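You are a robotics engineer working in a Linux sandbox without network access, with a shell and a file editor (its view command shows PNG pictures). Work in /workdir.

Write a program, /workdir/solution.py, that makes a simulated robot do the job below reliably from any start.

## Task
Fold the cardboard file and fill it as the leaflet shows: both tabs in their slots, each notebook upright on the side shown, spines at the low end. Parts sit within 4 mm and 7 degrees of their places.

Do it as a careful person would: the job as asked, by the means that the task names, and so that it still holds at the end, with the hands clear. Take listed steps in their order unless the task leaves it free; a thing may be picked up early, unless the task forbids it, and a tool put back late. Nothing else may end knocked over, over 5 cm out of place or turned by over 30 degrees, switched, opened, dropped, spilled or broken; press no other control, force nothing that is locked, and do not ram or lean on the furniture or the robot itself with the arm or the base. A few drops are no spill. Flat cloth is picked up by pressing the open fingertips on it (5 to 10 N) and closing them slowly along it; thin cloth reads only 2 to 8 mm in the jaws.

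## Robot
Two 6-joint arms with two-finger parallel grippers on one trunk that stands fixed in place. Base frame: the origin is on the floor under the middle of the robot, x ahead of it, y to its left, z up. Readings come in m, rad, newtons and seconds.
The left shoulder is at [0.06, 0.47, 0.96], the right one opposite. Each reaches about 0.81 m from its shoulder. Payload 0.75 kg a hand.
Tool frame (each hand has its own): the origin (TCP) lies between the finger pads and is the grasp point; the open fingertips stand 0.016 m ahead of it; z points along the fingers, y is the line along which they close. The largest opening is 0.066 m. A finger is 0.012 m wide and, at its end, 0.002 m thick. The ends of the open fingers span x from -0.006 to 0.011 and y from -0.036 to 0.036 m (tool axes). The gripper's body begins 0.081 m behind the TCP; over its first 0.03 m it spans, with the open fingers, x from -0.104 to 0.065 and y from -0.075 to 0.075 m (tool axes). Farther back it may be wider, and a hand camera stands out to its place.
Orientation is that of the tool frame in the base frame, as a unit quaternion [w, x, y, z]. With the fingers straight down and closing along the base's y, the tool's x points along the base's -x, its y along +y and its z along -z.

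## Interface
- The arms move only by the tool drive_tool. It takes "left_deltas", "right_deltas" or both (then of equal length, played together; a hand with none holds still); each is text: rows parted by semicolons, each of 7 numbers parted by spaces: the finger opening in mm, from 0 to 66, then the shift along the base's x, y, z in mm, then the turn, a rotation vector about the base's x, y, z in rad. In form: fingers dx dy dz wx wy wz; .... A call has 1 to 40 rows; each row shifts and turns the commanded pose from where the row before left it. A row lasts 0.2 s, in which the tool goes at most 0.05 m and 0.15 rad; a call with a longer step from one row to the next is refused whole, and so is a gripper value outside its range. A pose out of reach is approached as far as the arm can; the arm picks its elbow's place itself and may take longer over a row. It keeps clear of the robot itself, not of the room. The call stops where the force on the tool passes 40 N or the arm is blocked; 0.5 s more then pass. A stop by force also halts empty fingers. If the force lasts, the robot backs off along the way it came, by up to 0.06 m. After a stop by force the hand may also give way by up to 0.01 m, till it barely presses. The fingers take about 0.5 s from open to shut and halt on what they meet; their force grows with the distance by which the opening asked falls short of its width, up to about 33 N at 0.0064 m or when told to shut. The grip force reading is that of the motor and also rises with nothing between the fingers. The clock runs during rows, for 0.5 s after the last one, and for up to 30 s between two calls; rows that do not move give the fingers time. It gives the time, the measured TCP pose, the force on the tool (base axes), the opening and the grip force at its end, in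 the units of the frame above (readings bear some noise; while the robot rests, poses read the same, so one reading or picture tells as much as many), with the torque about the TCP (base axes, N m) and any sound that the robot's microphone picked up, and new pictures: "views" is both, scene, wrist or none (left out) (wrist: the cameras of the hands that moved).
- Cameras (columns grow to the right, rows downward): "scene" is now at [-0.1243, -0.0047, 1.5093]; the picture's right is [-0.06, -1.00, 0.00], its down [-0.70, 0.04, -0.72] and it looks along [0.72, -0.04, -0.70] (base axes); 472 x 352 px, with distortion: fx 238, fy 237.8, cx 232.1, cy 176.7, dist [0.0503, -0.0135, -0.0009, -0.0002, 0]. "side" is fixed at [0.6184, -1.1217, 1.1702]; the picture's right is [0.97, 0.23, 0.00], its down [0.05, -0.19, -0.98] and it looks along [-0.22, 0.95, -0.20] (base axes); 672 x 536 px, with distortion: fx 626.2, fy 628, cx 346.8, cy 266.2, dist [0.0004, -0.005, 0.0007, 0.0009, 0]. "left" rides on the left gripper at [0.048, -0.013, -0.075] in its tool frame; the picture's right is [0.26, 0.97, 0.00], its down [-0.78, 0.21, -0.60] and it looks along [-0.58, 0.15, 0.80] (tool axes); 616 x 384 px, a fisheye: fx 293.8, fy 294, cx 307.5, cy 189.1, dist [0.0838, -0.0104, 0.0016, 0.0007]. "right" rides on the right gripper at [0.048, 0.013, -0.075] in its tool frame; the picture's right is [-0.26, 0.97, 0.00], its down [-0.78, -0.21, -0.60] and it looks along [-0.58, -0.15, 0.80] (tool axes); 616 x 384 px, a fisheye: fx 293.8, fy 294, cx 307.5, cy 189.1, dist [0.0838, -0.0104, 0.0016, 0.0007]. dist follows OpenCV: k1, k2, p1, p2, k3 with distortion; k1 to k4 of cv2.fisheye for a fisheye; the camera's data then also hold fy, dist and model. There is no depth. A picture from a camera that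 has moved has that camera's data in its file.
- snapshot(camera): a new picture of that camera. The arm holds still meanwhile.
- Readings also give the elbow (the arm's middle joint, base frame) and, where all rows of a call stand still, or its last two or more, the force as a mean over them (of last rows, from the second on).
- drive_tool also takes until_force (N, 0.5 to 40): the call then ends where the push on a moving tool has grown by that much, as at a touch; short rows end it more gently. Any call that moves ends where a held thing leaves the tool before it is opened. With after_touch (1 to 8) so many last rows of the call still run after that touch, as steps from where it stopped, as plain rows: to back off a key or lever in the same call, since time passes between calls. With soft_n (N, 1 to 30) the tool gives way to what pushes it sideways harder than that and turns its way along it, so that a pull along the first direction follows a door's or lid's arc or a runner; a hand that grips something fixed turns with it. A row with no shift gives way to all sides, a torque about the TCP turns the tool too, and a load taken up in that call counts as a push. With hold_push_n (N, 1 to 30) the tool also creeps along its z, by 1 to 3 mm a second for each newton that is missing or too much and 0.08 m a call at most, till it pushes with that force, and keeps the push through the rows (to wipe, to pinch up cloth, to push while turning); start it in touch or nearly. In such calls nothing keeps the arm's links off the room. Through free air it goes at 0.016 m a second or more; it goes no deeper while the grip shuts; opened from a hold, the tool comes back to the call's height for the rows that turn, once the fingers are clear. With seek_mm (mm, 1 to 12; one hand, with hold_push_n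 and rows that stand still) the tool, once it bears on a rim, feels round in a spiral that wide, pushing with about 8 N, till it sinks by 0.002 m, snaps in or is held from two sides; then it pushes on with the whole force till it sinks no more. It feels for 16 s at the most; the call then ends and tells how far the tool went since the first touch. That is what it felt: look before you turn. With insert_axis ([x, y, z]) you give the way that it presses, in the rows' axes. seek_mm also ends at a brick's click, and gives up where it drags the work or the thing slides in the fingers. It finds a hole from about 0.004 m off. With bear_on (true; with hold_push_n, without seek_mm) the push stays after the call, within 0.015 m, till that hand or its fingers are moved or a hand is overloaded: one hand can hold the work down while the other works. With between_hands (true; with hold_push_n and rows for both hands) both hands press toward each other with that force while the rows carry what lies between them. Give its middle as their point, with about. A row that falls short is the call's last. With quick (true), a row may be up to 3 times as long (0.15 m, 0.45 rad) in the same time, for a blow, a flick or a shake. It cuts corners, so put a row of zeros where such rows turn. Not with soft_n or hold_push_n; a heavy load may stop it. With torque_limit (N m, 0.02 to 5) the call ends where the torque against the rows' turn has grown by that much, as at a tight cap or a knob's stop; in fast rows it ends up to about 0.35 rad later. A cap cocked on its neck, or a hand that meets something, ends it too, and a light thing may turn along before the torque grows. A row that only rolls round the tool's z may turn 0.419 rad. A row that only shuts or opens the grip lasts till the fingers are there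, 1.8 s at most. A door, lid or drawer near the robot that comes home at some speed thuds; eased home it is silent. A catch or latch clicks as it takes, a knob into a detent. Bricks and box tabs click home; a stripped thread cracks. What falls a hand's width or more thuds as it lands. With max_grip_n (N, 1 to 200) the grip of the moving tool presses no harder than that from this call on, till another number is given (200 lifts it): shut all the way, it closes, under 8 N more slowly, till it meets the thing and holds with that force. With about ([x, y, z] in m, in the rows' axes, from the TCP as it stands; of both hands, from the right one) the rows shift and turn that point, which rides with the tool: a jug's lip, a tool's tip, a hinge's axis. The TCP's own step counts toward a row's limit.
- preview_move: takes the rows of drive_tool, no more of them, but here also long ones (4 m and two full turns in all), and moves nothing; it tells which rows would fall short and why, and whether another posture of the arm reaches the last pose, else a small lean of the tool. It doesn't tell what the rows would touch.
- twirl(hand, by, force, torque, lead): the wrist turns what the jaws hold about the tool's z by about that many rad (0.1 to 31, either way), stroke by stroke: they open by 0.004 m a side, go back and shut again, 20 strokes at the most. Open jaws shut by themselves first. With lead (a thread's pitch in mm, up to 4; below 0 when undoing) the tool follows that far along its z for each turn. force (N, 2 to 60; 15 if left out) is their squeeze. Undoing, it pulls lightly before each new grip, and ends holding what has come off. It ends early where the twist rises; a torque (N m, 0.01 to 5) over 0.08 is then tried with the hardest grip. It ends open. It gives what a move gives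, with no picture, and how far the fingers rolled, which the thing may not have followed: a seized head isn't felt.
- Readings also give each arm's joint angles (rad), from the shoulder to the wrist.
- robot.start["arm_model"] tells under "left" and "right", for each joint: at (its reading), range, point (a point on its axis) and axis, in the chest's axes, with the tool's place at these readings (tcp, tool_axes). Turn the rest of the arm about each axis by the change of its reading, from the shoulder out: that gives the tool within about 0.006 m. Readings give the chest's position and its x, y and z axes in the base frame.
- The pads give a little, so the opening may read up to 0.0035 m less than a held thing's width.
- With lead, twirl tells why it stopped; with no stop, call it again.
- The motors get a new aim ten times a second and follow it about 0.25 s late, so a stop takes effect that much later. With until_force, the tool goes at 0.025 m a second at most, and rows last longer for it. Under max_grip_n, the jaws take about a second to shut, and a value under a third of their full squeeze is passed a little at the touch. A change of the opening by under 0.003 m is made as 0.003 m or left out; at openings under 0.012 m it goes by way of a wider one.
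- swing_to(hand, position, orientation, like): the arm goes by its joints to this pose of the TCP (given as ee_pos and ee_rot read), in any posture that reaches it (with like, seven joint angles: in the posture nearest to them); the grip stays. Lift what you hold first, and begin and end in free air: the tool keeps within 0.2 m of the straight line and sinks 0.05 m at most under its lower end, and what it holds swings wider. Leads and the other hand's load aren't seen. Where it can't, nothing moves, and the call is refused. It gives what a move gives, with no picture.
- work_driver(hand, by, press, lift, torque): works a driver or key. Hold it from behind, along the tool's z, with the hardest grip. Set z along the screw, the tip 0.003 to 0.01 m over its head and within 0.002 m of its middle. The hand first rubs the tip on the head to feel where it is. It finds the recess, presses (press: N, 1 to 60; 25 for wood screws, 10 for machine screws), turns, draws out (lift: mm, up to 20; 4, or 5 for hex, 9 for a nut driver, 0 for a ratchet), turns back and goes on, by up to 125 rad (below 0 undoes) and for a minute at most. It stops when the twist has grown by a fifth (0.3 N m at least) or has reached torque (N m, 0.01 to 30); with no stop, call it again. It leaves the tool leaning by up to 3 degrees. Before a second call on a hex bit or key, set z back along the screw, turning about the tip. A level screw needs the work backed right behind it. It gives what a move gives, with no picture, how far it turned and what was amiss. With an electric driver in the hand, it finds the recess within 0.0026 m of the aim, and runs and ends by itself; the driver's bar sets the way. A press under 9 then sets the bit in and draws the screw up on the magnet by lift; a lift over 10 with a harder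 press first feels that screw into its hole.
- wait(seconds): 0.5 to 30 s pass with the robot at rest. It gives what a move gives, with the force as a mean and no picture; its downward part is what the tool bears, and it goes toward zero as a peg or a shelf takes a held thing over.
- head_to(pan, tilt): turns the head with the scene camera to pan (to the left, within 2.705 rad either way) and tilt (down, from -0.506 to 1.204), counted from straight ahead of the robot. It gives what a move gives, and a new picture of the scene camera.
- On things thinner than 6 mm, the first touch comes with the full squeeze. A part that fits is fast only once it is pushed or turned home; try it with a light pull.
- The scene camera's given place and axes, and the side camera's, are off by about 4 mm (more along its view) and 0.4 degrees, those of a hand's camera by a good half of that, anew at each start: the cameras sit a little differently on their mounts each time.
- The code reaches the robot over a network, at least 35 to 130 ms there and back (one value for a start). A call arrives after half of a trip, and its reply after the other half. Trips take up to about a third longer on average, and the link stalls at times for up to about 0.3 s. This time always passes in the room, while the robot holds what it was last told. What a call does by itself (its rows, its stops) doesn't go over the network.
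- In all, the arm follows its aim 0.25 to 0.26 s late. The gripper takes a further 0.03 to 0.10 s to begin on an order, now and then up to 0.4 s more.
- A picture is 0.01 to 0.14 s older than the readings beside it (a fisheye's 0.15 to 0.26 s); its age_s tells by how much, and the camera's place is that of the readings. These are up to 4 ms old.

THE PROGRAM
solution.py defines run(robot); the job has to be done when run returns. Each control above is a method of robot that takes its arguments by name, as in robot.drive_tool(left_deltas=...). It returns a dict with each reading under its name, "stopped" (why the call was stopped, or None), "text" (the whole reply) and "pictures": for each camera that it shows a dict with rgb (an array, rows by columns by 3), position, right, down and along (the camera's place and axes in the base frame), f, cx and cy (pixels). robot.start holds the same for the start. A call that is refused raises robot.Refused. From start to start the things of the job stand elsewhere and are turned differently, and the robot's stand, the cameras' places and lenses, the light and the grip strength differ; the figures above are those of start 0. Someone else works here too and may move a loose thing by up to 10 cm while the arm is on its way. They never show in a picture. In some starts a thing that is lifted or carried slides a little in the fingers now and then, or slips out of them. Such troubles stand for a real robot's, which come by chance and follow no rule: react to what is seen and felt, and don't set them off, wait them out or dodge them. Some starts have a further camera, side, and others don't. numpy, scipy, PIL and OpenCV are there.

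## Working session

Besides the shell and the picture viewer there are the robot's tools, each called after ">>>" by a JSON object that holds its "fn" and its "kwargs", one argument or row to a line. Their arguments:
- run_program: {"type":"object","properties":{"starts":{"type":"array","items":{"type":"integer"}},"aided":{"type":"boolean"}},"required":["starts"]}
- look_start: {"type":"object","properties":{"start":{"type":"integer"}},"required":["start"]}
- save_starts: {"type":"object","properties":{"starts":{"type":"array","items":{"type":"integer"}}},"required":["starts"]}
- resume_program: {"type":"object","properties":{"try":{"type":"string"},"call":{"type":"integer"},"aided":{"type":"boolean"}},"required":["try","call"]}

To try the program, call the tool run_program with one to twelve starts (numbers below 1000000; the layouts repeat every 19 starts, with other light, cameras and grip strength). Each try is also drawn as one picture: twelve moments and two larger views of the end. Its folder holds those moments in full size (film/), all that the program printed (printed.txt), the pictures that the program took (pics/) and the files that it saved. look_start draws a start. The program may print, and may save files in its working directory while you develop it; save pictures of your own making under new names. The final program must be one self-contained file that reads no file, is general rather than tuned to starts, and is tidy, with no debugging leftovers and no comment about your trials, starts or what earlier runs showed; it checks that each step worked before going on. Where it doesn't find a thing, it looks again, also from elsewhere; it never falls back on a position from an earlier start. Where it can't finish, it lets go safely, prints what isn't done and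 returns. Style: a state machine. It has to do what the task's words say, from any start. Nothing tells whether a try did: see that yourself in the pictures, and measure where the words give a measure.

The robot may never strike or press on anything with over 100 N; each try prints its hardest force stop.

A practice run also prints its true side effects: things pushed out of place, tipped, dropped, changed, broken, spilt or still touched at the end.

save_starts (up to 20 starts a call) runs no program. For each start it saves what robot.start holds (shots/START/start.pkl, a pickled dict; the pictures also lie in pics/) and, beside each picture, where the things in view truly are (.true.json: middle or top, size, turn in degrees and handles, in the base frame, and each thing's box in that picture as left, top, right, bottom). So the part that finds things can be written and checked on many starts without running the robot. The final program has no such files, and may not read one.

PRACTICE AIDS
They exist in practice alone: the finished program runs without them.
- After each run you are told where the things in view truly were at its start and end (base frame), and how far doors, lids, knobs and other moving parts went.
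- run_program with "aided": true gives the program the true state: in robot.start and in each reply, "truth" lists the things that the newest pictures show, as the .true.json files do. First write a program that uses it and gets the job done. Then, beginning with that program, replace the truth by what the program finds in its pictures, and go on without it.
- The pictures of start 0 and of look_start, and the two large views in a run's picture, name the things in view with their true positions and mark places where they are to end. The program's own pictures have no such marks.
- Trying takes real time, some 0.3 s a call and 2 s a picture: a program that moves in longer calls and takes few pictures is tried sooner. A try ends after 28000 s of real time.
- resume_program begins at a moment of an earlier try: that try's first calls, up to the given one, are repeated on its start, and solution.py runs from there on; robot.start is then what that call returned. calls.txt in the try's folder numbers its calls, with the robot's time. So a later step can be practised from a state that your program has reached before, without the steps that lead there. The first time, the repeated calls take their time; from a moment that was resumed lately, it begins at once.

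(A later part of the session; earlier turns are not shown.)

```bash
cd /workdir; ls src dev runs | head -150; wc -l src/*.py dev/*.py
```

```text
dev:
__pycache__
a.png
an1.py
an2.py
an3.py
an4.py
blank.py
bot.py
build.py
cal1.pkl
cal1.py
cal2.py
cal3.py
cal4.py
cal5.py
fit0.py
geo.py
leaf.py
lib.py
m_left0.png
m_left1.png
m_scene0.png
m_scene1.png
m_side0.png
m_side1.png
o
ops.py
ops2.py
ops_old.py
pl1.py
plan.py
show.py
sol.py
t1.py
top.py
views.py

runs:
002_start3
003_start5
004_start13
004_start17
004_start5
005_start5
006_start5
007_start5
008_start5
009_start5
010_start5
011_start5
012_start5
013_start5
014_start5
015_start5
016_start5
017_start5
018_start5
019_start5
020_start5
021_start5
022_start5
023_start5
024_start5
025_start5
026_start5
027_start5
028_start5
029_start5
030_start5
031_start5
032_start5
033_start5
034_start5
035_start5
036_start5
037_start5
038_start5
039_start5
040_start5
041_start5
042_start5
043_start5
044_start5
045_start5
046_start5
047_start5
048_start5
049_start5
050_start5
051_start5
052_start5
053_start5
054_start5
055_start5
056_start5
057_start5
058_start5
059_start5
060_start5
061_start5
062_start5
063_start5
064_start5
065_start5
066_start5
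067_start5
068_start0
068_start15
068_start16
068_start2
068_start5
068_start9

src:
10_base.py
20_kin.py
30_card.py
40_view.py
50_room.py
60_moves.py
   108 src/10_base.py
    66 src/20_kin.py
   147 src/30_card.py
    66 src/40_view.py
    69 src/50_room.py
   338 src/60_moves.py
    29 dev/an1.py
    36 dev/an2.py
    20 dev/an3.py
    24 dev/an4.py
    64 dev/blank.py
   137 dev/bot.py
     2 dev/build.py
    46 dev/cal1.py
    22 dev/cal2.py
    39 dev/cal3.py
    11 dev/cal4.py
    34 dev/cal5.py
    63 dev/fit0.py
    35 dev/geo.py
     5 dev/leaf.py
    64 dev/lib.py
   160 dev/ops.py
     6 dev/ops2.py
   122 dev/ops_old.py
    23 dev/pl1.py
   132 dev/plan.py
    19 dev/show.py
   793 dev/sol.py
     8 dev/t1.py
    15 dev/top.py
    33 dev/views.py
  2736 total
```

```bash
cd /workdir; cat src/10_base.py src/20_kin.py src/30_card.py
```

```text
"""Fold the cardboard file and stand both notebooks in it, as the leaflet shows.

Lengths are in mm, joint angles in rad, the angles of the card in degrees.
"""
import re
from collections import namedtuple

import cv2
import numpy as np
from scipy.ndimage import gaussian_filter, map_coordinates
from scipy.spatial.transform import Rotation

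TABLE = 740.0
X, Y, Z = np.eye(3)
HERE = np.eye(4)


class Trouble(Exception):
    """A step could not be done or did not work."""


# ---------------------------------------------------------------- geometry

def unit(v):
    v = np.asarray(v, float)
    return v / np.maximum(np.linalg.norm(v, axis=-1, keepdims=True), 1e-12)


def cs(degrees):
    return np.array([np.cos(np.radians(degrees)), np.sin(np.radians(degrees))])


def rotation(vector):
    vector = np.asarray(vector, float)
    return Rotation.from_rotvec(vector.reshape(-1, 3)).as_matrix().reshape(*vector.shape, 3)


def turn_between(a, b):
    return Rotation.from_matrix(b[:3, :3] @ a[:3, :3].T).as_rotvec()


def pose(axes=np.eye(3), origin=(0, 0, 0)):
    axes, origin = np.asarray(axes, float), np.asarray(origin, float)
    out = np.zeros(np.broadcast_shapes(axes.shape[:-2], origin.shape[:-1]) + (4, 4))
    out[..., :3, :3], out[..., :3, 3], out[..., 3, 3] = axes, origin, 1
    return out


def shift(x=0.0, y=0.0, z=0.0):
    return pose(origin=(x, y, z))


def inverse(frame):
    return np.linalg.inv(frame)


def carry(frame, points):
    """Points (n, 3) or one point of a frame, or of many frames, in the parent's axes."""
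    points = np.asarray(points, float)
    if points.ndim == 1:
        return frame[..., :3, :3] @ points + frame[..., :3, 3]
    return points @ np.swapaxes(frame[..., :3, :3], -1, -2) + frame[..., None, :3, 3]


def hinge(point, axis, degrees):
    axes = rotation(np.multiply.outer(np.radians(degrees), np.asarray(axis, float)))
    return pose(axes, point - axes @ np.asarray(point, float))


def twist(v):
    return pose(rotation(v[3:]), v[:3])


def on_table(spot):
    """The frame of a thing that stands at x, y and is turned by so many degrees."""
    spot = np.asarray(spot, float)
    origin = np.stack([spot[..., 0], spot[..., 1], spot[..., 0] * 0 + TABLE], -1)
    return pose(rotation(np.multiply.outer(np.radians(spot[..., 2]), Z)), origin)


def spot_of(frame):
    return np.array([frame[0, 3], frame[1, 3], np.degrees(np.arctan2(frame[1, 0], frame[0, 0]))])


def grid(*ranges):
    return np.stack(np.meshgrid(*ranges, indexing='ij'), -1).reshape(-1, len(ranges))


def blend(a, b, t):
    axes = rotation(np.multiply.outer(t, turn_between(a, b))) @ a[:3, :3]
    return pose(axes, a[:3, 3] + np.multiply.outer(t, b[:3, 3] - a[:3, 3]))


def fill_in(start, goals, step, angle):
    """The poses after start, through the goals, at most a step and an angle apart."""
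    path = []
    for goal in goals:
        far = np.linalg.norm(goal[:3, 3] - start[:3, 3]) / step
        n = max(1, int(np.ceil(max(far, np.linalg.norm(turn_between(start, goal)) / angle))))
        path.extend(blend(start, goal, np.arange(1, n + 1) / n))
        start = goal
    return path


def box_distance(points, frame, half):
    out = abs((points - frame[:3, 3]) @ frame[:3, :3]) - half
    return np.linalg.norm(np.maximum(out, 0), axis=-1) + np.minimum(out.max(-1), 0)


# -------------------------------------------------------------- kinematics

SHOULDER = {'left': np.array([60., 470, 960]), 'right': np.array([60., -470, 960])}
SENSE = {'left': np.array([-1., 1, 1, -1, 1, -1]), 'right': np.ones(6)}
LOWEST = np.array([-3.05, -1.815, 0.035, -3.05, -1.83, -3.05])
HIGHEST = np.array([3.05, 1.22, 3.106, 3.05, 2.199, 3.05])
UPPER_ARM, KINK, FOREARM, HAND = np.hypot(300, 60), np.arctan2(60, 300), 300.0, 199.7


def chain(side, joints):
    """The tool's pose, and each joint's axis and a point on it."""
    q = joints * SENSE[side]
    turns = rotation(q[:, None] * [Z, Y, Y, Z, Y, Z])
    r = [turns[0]]
    for turn in turns[1:]:
        r.append(r[-1] @ turn)
    elbow = SHOULDER[side] + r[1] @ [60, 0, 300]
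    wrist = elbow + FOREARM * r[2][:, 2]
    axes = np.array([Z, r[0][:, 1], r[0][:, 1], r[2][:, 2], r[3][:, 1], r[4][:, 2]])
    points = np.array([SHOULDER[side], SHOULDER[side], elbow, wrist, wrist, wrist])
    return pose(r[5], wrist + HAND * r[5][:, 2]), axes * SENSE[side][:, None], points


def forward(side, joints):
    return chain(side, joints)[0]


def jacobian(side, joints):
    tool, axes, points = chain(side, joints)
    return np.cross(axes, tool[:3, 3] - points).T


def weight_torque(side, joints):
    """What the arm's own weight asks of each joint, in N m."""
    tool, axes, points = chain(side, joints)
    masses = ((2, 0.6 * points[2] + 0.4 * points[1], 0.8), (3, (points[3] + points[2]) / 2, 0.75),
              (6, carry(tool, (-15, 0, -130)), 0.9))
    torque = np.zeros(6)
    for n, at, kg in masses:
        torque[:n] += (axes[:n] * np.cross(at - points[:n], -9.81e-3 * kg * Z)).sum(1)
    return torque


def bend(reach, height):
    """Shoulder and elbow angles that put the wrist so far from the shoulder."""
    cosine = (reach ** 2 + height ** 2 - UPPER_ARM ** 2 - FOREARM ** 2) / (2 * UPPER_ARM * FOREARM)
    elbow = np.arccos(np.clip(cosine, -1, 1))
    lean = np.arctan2(reach, height) - np.arctan2(FOREARM * np.sin(elbow), UPPER_ARM + FOREARM * np.cos(elbow))
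    return lean - KINK, elbow + KINK


def solve(side, tools):
    """Joint angles for tool poses, for both postures of the wrist: (2, ..., 6)."""
    axes = tools[..., :3, :3]
    wrist = tools[..., :3, 3] - HAND * axes[..., 2] - SHOULDER[side]
    pan = np.arctan2(wrist[..., 1], wrist[..., 0])
    lean, elbow = bend(np.hypot(wrist[..., 0], wrist[..., 1]), wrist[..., 2])
    c1, s1, c, s = np.cos(pan), np.sin(pan), np.cos(lean + elbow), np.sin(lean + elbow)
    rows = [[c1 * c, s1 * c, -s], [-s1, c1, 0 * s], [c1 * s, s1 * s, c]]
    w = np.stack([np.stack(row, -1) for row in rows], -2) @ axes
    pitch = np.arccos(np.clip(w[..., 2, 2], -1, 1))
    return SENSE[side] * np.stack([np.stack(
        [pan, lean, elbow, np.arctan2(k * w[..., 1, 2], k * w[..., 0, 2]), k * pitch,
         np.arctan2(k * w[..., 2, 1], -k * w[..., 2, 0])], -1) for k in (1, -1)])


# ---------------------------------------------------------------- the file
# Its frame: the origin under the middle of the floor, x to the tall end, y to the second side.
# Its state: x, y and turn on the table, then the angle of each crease.

FIRST, SECOND, LOW, TALL = -1, 1, -1, 1
CARD = 3.0
Panel = namedtuple('Panel', 'parent point axis outline')
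WALL_X = {TALL: (97.2, 218.1, 225.0, 343.8), LOW: (97.2, 155.4, 162.2, 218.3)}
EAR_X, EAR_TIP, SIDE_Y = 94.0, 121.5, 31.5


def band(x0, x1, w0, w1):
    return np.array([(x0, -w0), (x1, -w1), (x1, w1), (x0, w0)])


def side_top(x):
    return min(152.7, 89.3 + (x + EAR_X) * 63.4 / 152.5)


def cut_blank():
    panels = {'floor': Panel(None, None, None, band(-97.2, 97.2, SIDE_Y, SIDE_Y))}
    for s in (FIRST, SECOND):
        outline = [(-EAR_X, SIDE_Y), (-EAR_X, 89.3), (58.5, 152.7), (EAR_X, 152.7), (EAR_X, SIDE_Y)]
        panels['side', s] = Panel('floor', (0, s * SIDE_Y, CARD / 2), s * X, np.array(outline) * (1, s))
        for e, root, tip in ((LOW, 87.5, 75.5), (TALL, 149.5, 138.7)):
            outline = [(EAR_X, 35), (EAR_X, root), (EAR_TIP, tip), (EAR_TIP, 39), (EAR_TIP - 4, 35)]
            panels['ear', s, e] = Panel(('side', s), (e * EAR_X, 0, CARD / 2), -e * Y, np.array(outline) * (e, s))
    for e, x in WALL_X.items():
        parent = 'floor'
        for i, (part, w0, w1) in enumerate((('outer', 33, 33), ('top', 28.7, 28.7), ('inner', 28.8, 25.6))):
            panels[part, e] = Panel(parent, (e * x[i], 0, CARD / 2), -e * Y, band(e * x[i], e * x[i + 1], w0, w1))
            parent = part, e
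    return panels


PANELS = cut_blank()
NUMBER = {name: i for i, name in enumerate(PANELS)}
SLOT = {name: i + 2 for name, i in NUMBER.items() if i}


def lineage(name):
    return [] if name == 'floor' else lineage(PANELS[name].parent) + [name]


def altered(state, changes):
    state = np.array(state, float)
    for name, angle in changes.items():
        state[SLOT[name]] = angle
    return state


def panel_frame(name, state):
    """Takes a point of the flat blank to where this panel has it, in the file's frame."""
    frame = HERE
    for link in lineage(name):
        frame = frame @ hinge(PANELS[link].point, PANELS[link].axis, state[..., SLOT[link]])
    return frame


def panel_frames(state):
    """The frames of all panels in the base frame: (..., panels, 4, 4)."""
    frames = {'floor': on_table(state[..., :3])}
    for name, slot in SLOT.items():
        panel = PANELS[name]
        frames[name] = frames[panel.parent] @ hinge(panel.point, panel.axis, state[..., slot])
    return np.stack(list(frames.values()), -3)


def edges_of(outline):
    """Start, direction, outward normal and length of each edge of a convex outline."""
    for a, b in zip(outline, np.roll(outline, -1, 0)):
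        along = unit(b - a)
        out = np.array([along[1], -along[0]])
        yield a, along, out * np.sign(out @ (a - outline.mean(0))), np.linalg.norm(b - a)


def model_blank(spacing=4.0):
    """Points along all edges with their outward normals and panels, and the faces of each panel."""
    points, normals, owners, faces = [], [], [], []
    for i, panel in enumerate(PANELS.values()):
        planes = [(0, 0, -1, 0), (0, 0, 1, -CARD)]
        for a, along, out, length in edges_of(panel.outline):
            planes.append((*out, 0, -out @ a))
            n = int((length - 3) / spacing)
            for t in (np.arange(n) - (n - 1) / 2) * spacing + length / 2:
                points.append((*(a + t * along), CARD / 2))
                normals.append((*out, 0))
                owners.append(i)
        faces.append((planes + planes)[:7])
    return np.array(points), np.array(normals), np.array(owners), np.array(faces, float)


EDGE_POINTS, EDGE_NORMALS, EDGE_PANEL, FACES = model_blank()
MOVED_BY = np.array([[link in lineage(name) for link in SLOT] for name in PANELS])
HINGE_POINTS = np.array([PANELS[name].point for name in SLOT])
HINGE_AXES = np.array([PANELS[name].axis for name in SLOT])


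def each(frames, points, w=1):
    """Row by row, points (w=1) or directions (w=0) carried by their own frames."""
    return (frames[..., :3, :3] @ points[..., None])[..., 0] + w * frames[..., :3, 3]


def cast(frames, eye, rays):
    """The first panel that each unit ray meets (-1 for none), and how far away."""
    planes = (FACES @ inverse(frames)).reshape(-1, 4)
    slope = (planes[:, :3] @ rays.T).reshape(len(PANELS), 7, -1)
    t = -(planes @ np.append(eye, 1)).reshape(-1, 7, 1) / np.where(slope == 0, 1e-9, slope)
    enter, leave = np.where(slope < 0, t, 0).max(1), np.where(slope >= 0, t, np.inf).min(1)
    depth = np.where(enter < leave, enter, np.inf)
    return np.where(np.isfinite(depth.min(0)), depth.argmin(0), -1), depth.min(0)


Contour = namedtuple('Contour', 'points across panel outer')


def contour(state, eye):
    """The edges of the card that show from a point; outer ones have no card behind them."""
    frames = panel_frames(state)
    own = frames[EDGE_PANEL]
    points, out, face = each(own, EDGE_POINTS), each(own, EDGE_NORMALS, 0), own[:, :3, 2]
    across = unit(np.cross(np.cross(face, out), points - eye))
    across *= np.sign((across * out).sum(1))[:, None]
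    points = points + CARD / 2 * np.sign((across * face).sum(1))[:, None] * face
    far = np.linalg.norm(points - eye, axis=1)
    _, depth = cast(frames, eye, unit(points - 0.3 * across - eye))
    behind, depth_behind = cast(frames, eye, unit(points + 3.5 * across - eye))
    folded = abs((frames[behind, :3, 2] * face).sum(1)) < 0.87
    inner = (behind != EDGE_PANEL) & (folded | (depth_behind > far + 15)) & (depth_behind > far - 4)
    seen = (depth > far - 5) & ((behind < 0) | inner)
    return Contour(points[seen], across[seen], EDGE_PANEL[seen], behind[seen] < 0)


def state_slopes(state, edge):
    """How far each edge point moves across itself for a unit change of each figure of the state."""
    frames = panel_frames(state)
    pivots = np.vstack([frames[0, :3, 3], each(frames[1:], HINGE_POINTS)])
    axes = np.vstack([Z, each(frames[1:], HINGE_AXES, 0)])
    slopes = np.radians(turning(edge, axes, pivots))
    slopes[:, 1:] *= MOVED_BY[edge.panel]
    return np.hstack([edge.across[:, :2], slopes])


def turning(edge, axes, pivots):
    return (np.cross(axes, edge.points[:, None] - pivots) * edge.across[:, None]).sum(-1)
```

```bash
cd /workdir; cat src/40_view.py src/50_room.py
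```

```text
# ---------------------------------------------------------------- pictures

OPEN_FINGERS = [np.array([(0, 108), (224, 88), (230, 130), (128, 384), (0, 384)]),
                np.array([(376, 165), (396, 136), (505, 208), (616, 242), (616, 384), (406, 384)])]


def camera_place(picture):
    axes = np.array([picture['right'], picture['down'], picture['along']]).T
    return pose(axes, 1000 * np.array(picture['position']))


def free_of_fingers(side):
    mask = np.ones((384, 616), np.uint8)
    cv2.fillPoly(mask, OPEN_FINGERS, 0)
    return mask if side == 'left' else mask[:, ::-1]


class View:
    """A picture as maps of brightness and of warmth, with the place of its camera."""

    def __init__(self, picture, place, usable=None):
        self.lens, self.place, self.rgb = picture, place, picture['rgb']
        log = np.log(self.rgb.astype(np.float32) + 10)
        self.light = gaussian_filter(log.mean(2), 0.6)
        self.warmth = gaussian_filter(0.7 * log[..., 0] + 0.3 * log[..., 1] - log[..., 2], 0.8)
        self.usable = np.ones(self.light.shape, np.uint8) if usable is None else usable

    @property
    def eye(self):
        return self.place[:3, 3]

    def project(self, points):
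        return self.pixels((points - self.eye) @ self.place[:3, :3])

    def pixels(self, q):
        k, ahead = self.lens['dist'], np.maximum(q[..., 2], 1e-3)
        if self.lens['model'] == 'fisheye':
            r = np.maximum(np.hypot(q[..., 0], q[..., 1]), 1e-9)
            t = np.minimum(np.arctan2(r, q[..., 2]), 1.5)
            scale = t * np.polyval([k[3], k[2], k[1], k[0], 1], t * t) / r
            x, y = q[..., 0] * scale, q[..., 1] * scale
        else:
            a, b = np.clip(q[..., 0] / ahead, -2, 2), np.clip(q[..., 1] / ahead, -2, 2)
            r2 = a * a + b * b
            scale = np.polyval([k[4], k[1], k[0], 1], np.minimum(r2, 3))
            x = a * scale + 2 * k[2] * a * b + k[3] * (r2 + 2 * a * a)
            y = b * scale + k[2] * (r2 + 2 * b * b) + 2 * k[3] * a * b
        return np.stack([self.lens['f'] * x + self.lens['cx'], self.lens['fy'] * y + self.lens['cy']], -1)

    def shows(self, pixels):
        return self.read(self.usable, pixels, 0) > 0

    @staticmethod
    def read(image, pixels, order=1):
        return map_coordinates(image, [pixels[..., 1], pixels[..., 0]], order=order)

    def pixel_size(self, points):
        return np.linalg.norm(points - self.eye, axis=-1) / self.lens['f']

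    def profiles(self, edge, offsets):
        """The pixels on lines across the edge, at offsets of about so many pixels."""
        middle = self.project(edge.points)
        step = self.project(edge.points + edge.across * self.pixel_size(edge.points)[:, None]) - middle
        return middle[:, None] + offsets[:, None] * step[:, None]


# ------------------------------------------------------------ room to move

TIP = shift(3.2, 0, 16)
FLIP = pose(rotation(np.pi * Z))
PLATFORM = (shift(-100, 0, 700), np.array([275, 620, 130]))
# Balls round the gripper, from the fingertips: x, y, z and radius.
GRIPPER = np.array([(-3, -55, -111, 26), (-3, 55, -111, 26), (-3, 0, -111, 26), (-83, 0, -116, 30), (45, 0, -94, 22),
                    (-3, 0, -156, 40), (-3, 0, -216, 45), (0, 0, -61, 20)], float)


class Room:
    """What stands round the file, and where the table is bare."""

    CORNER, CELL = np.array([100, -600]), 10

    def __init__(self):
        self.things = {'platform': PLATFORM}
        self.bare = np.ones((90, 140), bool)

    def clearance(self, points):
        return np.min([box_distance(points, *box) for box in self.things.values()], 0)

    def holds(self, state, spots, gap=20):
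        """Whether the file fits at these spots: on bare table, and clear of everything."""
        shape = each(panel_frames(np.r_[0, 0, 0, state[3:]])[EDGE_PANEL], EDGE_POINTS)[::7] - TABLE * Z
        points = carry(on_table(spots), shape)
        cells = np.round((points[:, shape[:, 2] < 30, :2] - self.CORNER) / self.CELL).astype(int)
        cells = np.clip(cells, 0, np.array(self.bare.shape) - 1)
        return self.bare[cells[..., 0], cells[..., 1]].all(1) & (self.clearance(points).min(1) > gap)


class Reach:
    """An arm's kinematics with the errors of this robot: of its stand, its joints and its camera's mount."""

    SPREAD = np.array([5] * 3 + [0.0055] * 3 + [0.003] * 3 + [0.04] * 3 + [2.6] * 3 + [0.0026] * 3)

    def __init__(self, side, errors=np.zeros(18)):
        self.side, self.errors, self.offsets = side, errors, errors[6:12]
        self.stand = shift(*SHOULDER[side]) @ twist(errors[:6]) @ shift(*-SHOULDER[side])

    def tip(self, joints):
        return self.stand @ forward(self.side, joints + self.offsets) @ TIP

    def joints(self, tips):
        return solve(self.side, inverse(self.stand) @ tips @ inverse(TIP)) - self.offsets

    def gaps(self, tips, room):
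        """How near the gripper and the forearm come to things and to the shoulder, and how near to the table."""
        balls = carry(tips, GRIPPER[:, :3])
        floor = (balls[..., 2] - TABLE - GRIPPER[:, 3]).min(-1)
        shoulder = np.linalg.norm(balls[..., :2] - SHOULDER[self.side][:2], axis=-1) - 90
        shoulder += np.maximum(balls[..., 2] - 1000, 0)
        return (np.minimum(room.clearance(balls), shoulder) - GRIPPER[:, 3]).min(-1), floor

    def margins(self, paths, room):
        """How easily paths (n, poses, 4, 4) are followed, by flip and wrist posture; in rad, 20 mm count 0.3."""
        out = []
        for tips in (paths, paths @ FLIP):
            q = self.joints(tips)
            margin = np.minimum(0.1 + np.minimum(q - LOWEST, HIGHEST - q).min(-1), abs(q[..., 4] + self.offsets[4]))
            margin = np.minimum(margin, q[..., 2] - KINK - 0.25).min(-1)
            margin[abs(np.diff(q, axis=-2)).max((-1, -2), initial=0) > 1] = -1
            fair = margin.max(0) > 0
            things, floor = self.gaps(tips[fair], room)
            margin[:, fair] = np.minimum(margin[:, fair], np.minimum(0.015 * things, 0.1 + 0.03 * floor).min(-1))
            out.append(margin)
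        return np.array(out)
```

```bash
cd /workdir; cat src/60_moves.py
```

```text
# ------------------------------------------------------------ folding moves
# A move is a script of fingertip poses in the file's frame: z along the fingers, y as they close.

FULL = 200


class Script(list):
    def go(self, *poses, opening=None, step=20, angle=0.1):
        self.append(('move', poses, dict(opening=opening, step=step, angle=angle)))
        return self

    def do(self, action, *args):
        self.append((action, args, {}))
        return self

    def path(self):
        poses = [p for action, args, _ in self if action == 'move' for p in args]
        return np.array(poses[:1] + fill_in(poses[0], poses[1:], 45, 0.25))


def hand(tip, along, closing):
    z = unit(along)
    y = unit(closing - z * (z @ closing))
    return pose(np.array([np.cross(y, z), y, z]).T, tip)


def back(tip, distance):
    return tip @ shift(z=-distance)


def up(tip, distance):
    return shift(z=distance) @ tip


def face_hold(point, heading):
    """The fingers lie on both faces of the flat card and point along a heading."""
    return hand((*point, CARD / 2), (*cs(heading), 0), Z)


def at_angle(state, name, hold):
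    """Where a hold on a panel is, as a function of that panel's crease."""
    return lambda angle: panel_frame(name, altered(state, {name: angle})) @ hold


def sweep(where, start, end, n=5):
    return [where(angle) for angle in np.linspace(start, end, n)]


def hook_ear(state, s, press=20, grip=12):
    """One fingertip holds the side down while the other lifts the low ear by its edge."""
    crease = np.array([-EAR_X, 58 * s, 0])
    anchor, ear = crease + (30, 0, CARD), EAR_TIP - EAR_X

    def jaws(angle, gap=0):
        edge = crease + (ear + gap) * np.array([-cs(angle)[0], 0, cs(angle)[1]])
        closing = unit(edge - anchor)
        return hand((anchor + edge) / 2, closing * closing[2] - Z, closing)

    script = Script().go(up(jaws(0), 70), opening=64).go(up(jaws(0, 6), 12)).go(jaws(0, 6), step=4)
    script.do('press', press).do('grip', 0, grip).go(*sweep(jaws, 0, 65)[1:], angle=0.05)
    return script.do('pause', 1.5).do('loosen').go(up(jaws(65), 70))


def scoop(state, name, edge, heading, slope, depth, nip):
    """Slide one finger under a panel's edge and shut on it while raising it to the hand's slope."""
    rest = state[SLOT[name]]
    slope = max(slope, rest)
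    tip = at_angle(state, name, face_hold(edge, heading))(slope)
    along, normal = tip[:3, 2], tip[:3, 1]
    inward = unit(np.cross(panel_frame(name, state)[:3, :3] @ PANELS[name].axis, Z))
    inward *= np.sign(inward @ along)

    def rim(angle):
        return at_angle(state, name, shift(*edge))(angle)[:3, 3]

    def under(angle, opening):
        return pose(tip[:3, :3], rim(angle) + deep * along + opening / 2 * normal)

    deep = np.clip((rim(rest)[2] - 1.5 - 2 * normal[2]) / -along[2], 2, depth)
    angles = np.linspace(rest, slope, 5)
    wedge = deep * np.tan(np.radians(slope - angles)) + CARD
    wide = np.clip(wedge[0] + 13, 24, 64)
    before = shift(*-(18 + deep * (along @ inward)) * inward) @ under(rest, wide)
    closing = np.linspace(wide, wedge[0], 4)[1:]
    script = Script().go(up(before, 60), opening=wide).go(before).go(under(rest, wide), step=8)
    script.go(*[under(rest, w) for w in closing], opening=closing, step=50).do('grip', 0, nip)
    script.go(*map(under, angles[1:], wedge[1:]), step=50).do('grip', 0, FULL)
    return script, face_hold(edge + deep * cs(heading), heading), slope


def let_go(script, tip, opening, distance):
    return script.do('grip', opening).go(back(tip, distance), up(back(tip, distance), 35))


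def fold_ear(state, s, e, slope, skew):
    name, edge = ('ear', s, e), np.array([e * EAR_TIP, s * (105 if e == TALL else 62)])
    heading = 180 + skew * s if e == TALL else -skew * s
    script, hold, slope = scoop(state, name, edge, heading, slope, 20, 12)
    at = at_angle(state, name, hold)
    script.go(*sweep(at, slope, 136, 8)).do('pause', 1.5).go(*sweep(at, 136, 79))
    return let_go(script, at(79), 20, 45)


def start_side(state, s, skew):
    """Roll a flat side up by its low ear, so that a finger fits under it afterwards."""
    side, ear = ('side', s), ('ear', s, LOW)
    hold = face_hold((-101, 56 * s), -skew * s)

    def at(ear_angle, side_angle):
        return panel_frame(ear, altered(state, {ear: ear_angle, side: side_angle})) @ hold

    rest = at(state[SLOT[ear]], state[SLOT[side]])
    script = Script().go(back(rest, 70), opening=36).go(back(rest, 30)).go(rest, step=8).do('grip', 0, FULL)
    script.go(at(62, state[SLOT[side]] + 3), at(50, 12), at(38, 25), at(38, 42), at(38, 58), angle=0.07)
    script.do('pause', 1.5).go(at(38, 45), at(38, 35), at(55, 22), at(76, 20))
    return let_go(script, at(76, 20), 30, 50)


def fold_side(state, s, x, skew, slope):
    name = 'side', s
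    script, hold, slope = scoop(state, name, np.array([x, s * side_top(x)]), (skew - 90) * s, slope, 36, 22)
    at = at_angle(state, name, hold)
    script.go(*sweep(at, slope, 102, 6)).do('pause', 1.5).go(*sweep(at, 102, 54))
    return let_go(script, at(54), 24, 60)


def take_side(state, s, x, skew):
    """Grip a raised side by its faces."""
    at = at_angle(state, ('side', s), face_hold((x, s * (side_top(x) - 25)), (skew - 90) * s))
    rest = at(state[SLOT['side', s]])
    return Script().go(back(rest, 72), opening=36).go(rest, step=12).do('grip', 0, FULL), at, rest


def fold_outer_wall(state, e, s, x, skew):
    """Stand the file on its end: the table folds the strip that lies on it."""
    script, at, rest = take_side(state, s, x, skew * e)

    def tipped(angle):
        return hinge((e * WALL_X[e][0], 0, 0), e * Y, angle) @ at(80)

    script.go(*sweep(tipped, 0, 101, 7)).do('pause', 1.5).go(*sweep(tipped, 101, 0, 7), rest)
    return script.do('grip', 36).go(back(rest, 72))


def strip_angles(state, e):
    return state[[SLOT[part, e] for part in ('outer', 'top', 'inner')]]


def along_strip(e, angles, distance):
    """How far out and how high a point of the inner wall is."""
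    x = WALL_X[e]
    lengths = (x[1] - x[0], x[2] - x[1], distance)
    return np.array([x[0], CARD / 2]) + cs(np.cumsum(angles)) @ lengths


def over_end(e, point, pitch, across=True):
    """A hand in the middle plane; at a pitch of 90 it points down, at less it points inward."""
    along = np.array([-e * cs(pitch)[0], 0, -cs(pitch)[1]])
    return hand((e * point[0], 0, point[1]), along, Y if across else np.cross(Y, along))


def curl_low_wall(state, pitch):
    """Pinch the inner wall by its edges and pull it over into the file, bending the strip's top."""
    rest = strip_angles(state, LOW)

    def at(angles, lean=118):
        return over_end(LOW, along_strip(LOW, angles, 40), lean)

    def curled(total):
        return at((92, 0.6 * (total - 92), 0.4 * (total - 92)))

    script = Script().go(back(at(rest, pitch), 70), opening=66).go(at(rest, pitch), step=8).do('grip', 0, 16)
    script.go(*[at(rest + t * ((92, 13, 13) - rest), pitch + t * (118 - pitch)) for t in np.linspace(0.2, 1, 5)])
    script.go(*sweep(curled, 140, 240, 6), step=10).do('pause', 1.5).do('grip', 66)
    return script.go(*sweep(curled, 215, 150, 3), up(back(curled(150), 40), 20))


def crease_tall_wall(state, skew):
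    """Bend the inner wall against the rest of the strip."""
    name, heading = ('inner', TALL), 180 - skew
    end = WALL_X[TALL][3]
    edge = np.array([end, -20 * np.sign(skew)] if abs(skew) < 45 else [end - 25, -27 * np.sign(skew)])
    at = at_angle(state, name, face_hold(edge + 28 * cs(heading), heading))
    outer, top, rest = strip_angles(state, TALL)
    most = 140 - outer - top
    script = Script().go(back(at(rest), 73), opening=40).go(at(rest), step=12).do('grip', 0, FULL)
    script.go(*sweep(at, rest, most, 7)).do('pause', 1.5).go(*sweep(at, most, 0.55 * most, 4))
    return script.do('grip', 30).go(back(at(0.55 * most), 68))


def curl_tall_wall(state, pitch):
    """Pinch the inner wall by its edges, turn it over, lead it down into the file and pull the top over."""
    rest, turn, lean = strip_angles(state, TALL), 78, 118

    def at(angles, pitch, inward=0):
        return over_end(TALL, along_strip(TALL, angles, 98) - (inward, 0), pitch)

    def hanging(total, pitch=lean):
        return at((94, 14, total - 108), pitch)

    bent = np.array([rest[0] + 0.38 * turn, 10, rest[1] + rest[2] + 0.62 * turn - 10])
    low = along_strip(TALL, (94, 65, 105), 98)
    script = Script().go(back(at(rest, pitch), 70), opening=66).go(at(rest, pitch), step=8).do('grip', 0, 28)
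    script.go(*[at(rest + t * (bent - rest), pitch + t * turn, 8 * t) for t in (0.25, 0.5, 0.75, 1)])
    script.do('grip', 0, 12).go(hanging(195, pitch + turn), hanging(210, (pitch + turn + lean) / 2), step=15)
    script.go(hanging(225), hanging(238), hanging(250), step=11).do('grip', 0, 28).go(at((94, 18, 148), lean), step=5)
    script.go(over_end(TALL, low, lean), over_end(TALL, low - (0, 18), lean), step=3).do('pause', 1.5)
    script.go(over_end(TALL, low, lean)).do('grip', 66)
    return script.go(*[over_end(TALL, low + way, lean) for way in ((-30, 15), (-70, 80), (-70, 170))])


def straddle(state, e, opening, pitch):
    """Put the open fingers over the curled strip and stand it up; also gives the upright hand's poses."""
    rest, drag, k = strip_angles(state, e), 15, (opening - 6) / 37

    def at(outer, pitch, deep, gap, drag=0):
        top = along_strip(e, (outer, 0, 0), WALL_X[e][1] - WALL_X[e][2]) - (drag, 0)
        return over_end(e, top + (CARD / 2 + gap - opening / 2) * cs(pitch - 90) - deep * cs(pitch), pitch, False)

    def upright(height, opening, inward=0, lean=0):
        return over_end(e, (WALL_X[e][0] + CARD / 2 - drag - inward - opening / 2, height), 90 + lean, False)

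    touch = (opening - 6) * np.tan(np.radians(rest.sum() - 90 - pitch))
    deep = max(touch + 8, 15 * k)
    script = Script().go(at(rest[0], pitch, min(touch, 0) - 45, 7), opening=opening)
    script.go(at(rest[0], pitch, touch - 8, 7), step=12).go(at(rest[0], pitch, deep, 7), step=6)
    script.go(*[at(rest[0] + t * (92 - rest[0]), pitch + t * (90 - pitch), deep + t * (25 * k - deep),
                   7 - 7 * min(1, 3 * t), drag * t) for t in np.linspace(0, 1, 7)[1:]], step=10)
    return script, upright


def latch_low_wall(state, pitch):
    """Close the fingers on the doubled wall step by step, so that the tab finds its slot."""
    script, upright = straddle(state, LOW, 42, pitch)
    script.go(upright(4, 42, 5), step=6)
    for opening in (33, 26, 22, 19, 16, 13, 10):
        script.go(upright(4, opening, 5), opening=opening, step=50)
    return script.do('grip', 0, FULL).do('grip', 40).go(upright(8, 40, -9), upright(90, 40, -9))


def latch_tall_wall(state, pitch):
    """Close the fingers lightly on the doubled wall, and push its top down with the palm."""
    script, upright = straddle(state, TALL, 62, pitch)

    def pushing(height):
        return upright(height, 10, -4, 4)

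    script.go(upright(56, 62, 5), step=8).go(upright(51, 35, 3), upright(51, 16), opening=(35, 16), step=50)
    script.go(pushing(51)).do('grip', 0, 8).go(pushing(23), step=3).go(pushing(40))
    return script.do('grip', 0, FULL).do('grip', 40).go(upright(45, 40, -14), upright(150, 40, -14))


def stand_side(state, s, x, skew):
    """Bring a side upright, so that its ears slide into the doubled end walls."""
    script, at, _ = take_side(state, s, x, skew)
    script.go(*sweep(at, state[SLOT['side', s]], 94), step=8).do('pause', 2).go(at(90))
    return script.do('grip', 24).go(back(at(90), 70))


def handles(state):
    """The ways to take hold of the whole file: the fingertips' pose, the opening and the grip's force."""
    found = []
    for e, x in ((LOW, -188), (TALL, 262)):
        if abs(strip_angles(state, e)).sum() < 12:
            found.append((hand((x, 0, 0), -Z, Y), 66, 22))
    if latched(state, LOW):
        found.append((hand((-WALL_X[LOW][0] + 3.4 - 40 * cs(state[SLOT['outer', LOW]])[0], 0, 30), -Z, X), 40, FULL))
    else:
        for s in (FIRST, SECOND):
            if state[SLOT['side', s]] > 40:
                found += [(take_side(state, s, 20, skew)[2], 36, FULL) for skew in (0, 35, -35)]
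    return found


def latched(state, e):
    outer, top, inner = strip_angles(state, e)
    return outer > 74 and outer + top + inner > 250


def slide_file(handle, goal):
    """Carry the file just above the table to a goal, given in its own frame."""
    tip, opening, force = handle
    script = Script().go(back(tip, 80), opening=opening).go(back(tip, 12)).go(tip, step=4).do('grip', 0, force)
    script.go(*(blend(HERE, goal, np.linspace(0, 1, 7)) @ up(tip, 4)), goal @ up(tip, 1), step=15, angle=0.08)
    return script.do('grip', opening).go(goal @ back(tip, 80))


Fold = namedtuple('Fold', 'name done moves result')


def above(name, angle):
    return lambda state: state[SLOT[name]] > angle


def moves(make, *choices):
    return lambda state: [make(state, *choice) for choice in choices]


def plan_folds():
    """The folds in their order: how to tell that one is done, the ways to do it, and what it leaves."""
    folds = []
    for s, word in ((FIRST, 'first'), (SECOND, 'second')):
        side, low, tall = ('side', s), ('ear', s, LOW), ('ear', s, TALL)
        folds += [
            Fold(f'lift the {word} low ear', above(low, 19), moves(hook_ear, (s,)), {low: 28}),
            Fold(f'crease the {word} low ear', above(low, 60),
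                 moves(fold_ear, *[(s, LOW, *way) for way in ((48, 0), (52, 15), (52, -15))]), {low: 75}),
            Fold(f'lift the {word} side', above(side, 13), moves(start_side, (s, 25), (s, 10)), {side: 22}),
            Fold(f'crease the {word} tall ear', above(tall, 60),
                 moves(fold_ear, *[(s, TALL, slope, skew) for slope in (45, 55) for skew in (20, 0, -20, 40)]),
                 {tall: 76})]
    for s, word in ((FIRST, 'first'), (SECOND, 'second')):
        ways = [(s, x, skew, slope) for slope in (55, 65) for x, skew in ((45, 20), (70, 0), (45, 40), (70, -20))]
        folds.append(Fold(f'fold the {word} side', above(('side', s), 40), moves(fold_side, *ways), {('side', s): 50}))
    for e, word, holds in ((TALL, 'tall', ((66, 55), (66, 65))), (LOW, 'low', ((0, 20), (70, 45)))):
        ways = [(e, s, *hold) for hold in holds for s in (FIRST, SECOND)]
        folds.append(Fold(f'raise the {word} wall', above(('outer', e), 30), moves(fold_outer_wall, *ways),
                          {('outer', e): 45}))
    folds += [
        Fold('curl the low wall', lambda state: strip_angles(state, LOW).sum() > 115,
             moves(curl_low_wall, (50,), (60,)), {('outer', LOW): 51, ('top', LOW): 84}),
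        Fold('latch the low wall', lambda state: latched(state, LOW), moves(latch_low_wall, (55,), (65,)),
             {('outer', LOW): 85, ('top', LOW): 88, ('inner', LOW): 91}),
        Fold('crease the tall wall', above(('inner', TALL), 30),
             moves(crease_tall_wall, (50,), (-50,), (30,), (-30,), (70,), (-70,)), {('inner', TALL): 45}),
        Fold('curl the tall wall', lambda state: strip_angles(state, TALL).sum() > 155,
             moves(curl_tall_wall, (70,), (62,), (80,)), {('outer', TALL): 48, ('top', TALL): 48, ('inner', TALL): 92}),
        Fold('latch the tall wall', lambda state: latched(state, TALL), moves(latch_tall_wall, (60,), (70,), (80,)),
             {('outer', TALL): 84, ('top', TALL): 83, ('inner', TALL): 97})]
    for s, word in ((FIRST, 'first'), (SECOND, 'second')):
        ways = [(s, x, skew) for x in (30, 60) for skew in (0, 25, -25, 45, -45)]
        folds.append(Fold(f'stand the {word} side', above(('side', s), 85), moves(stand_side, *ways), {('side', s): 90}))
    return folds


FOLDS = plan_folds()
```

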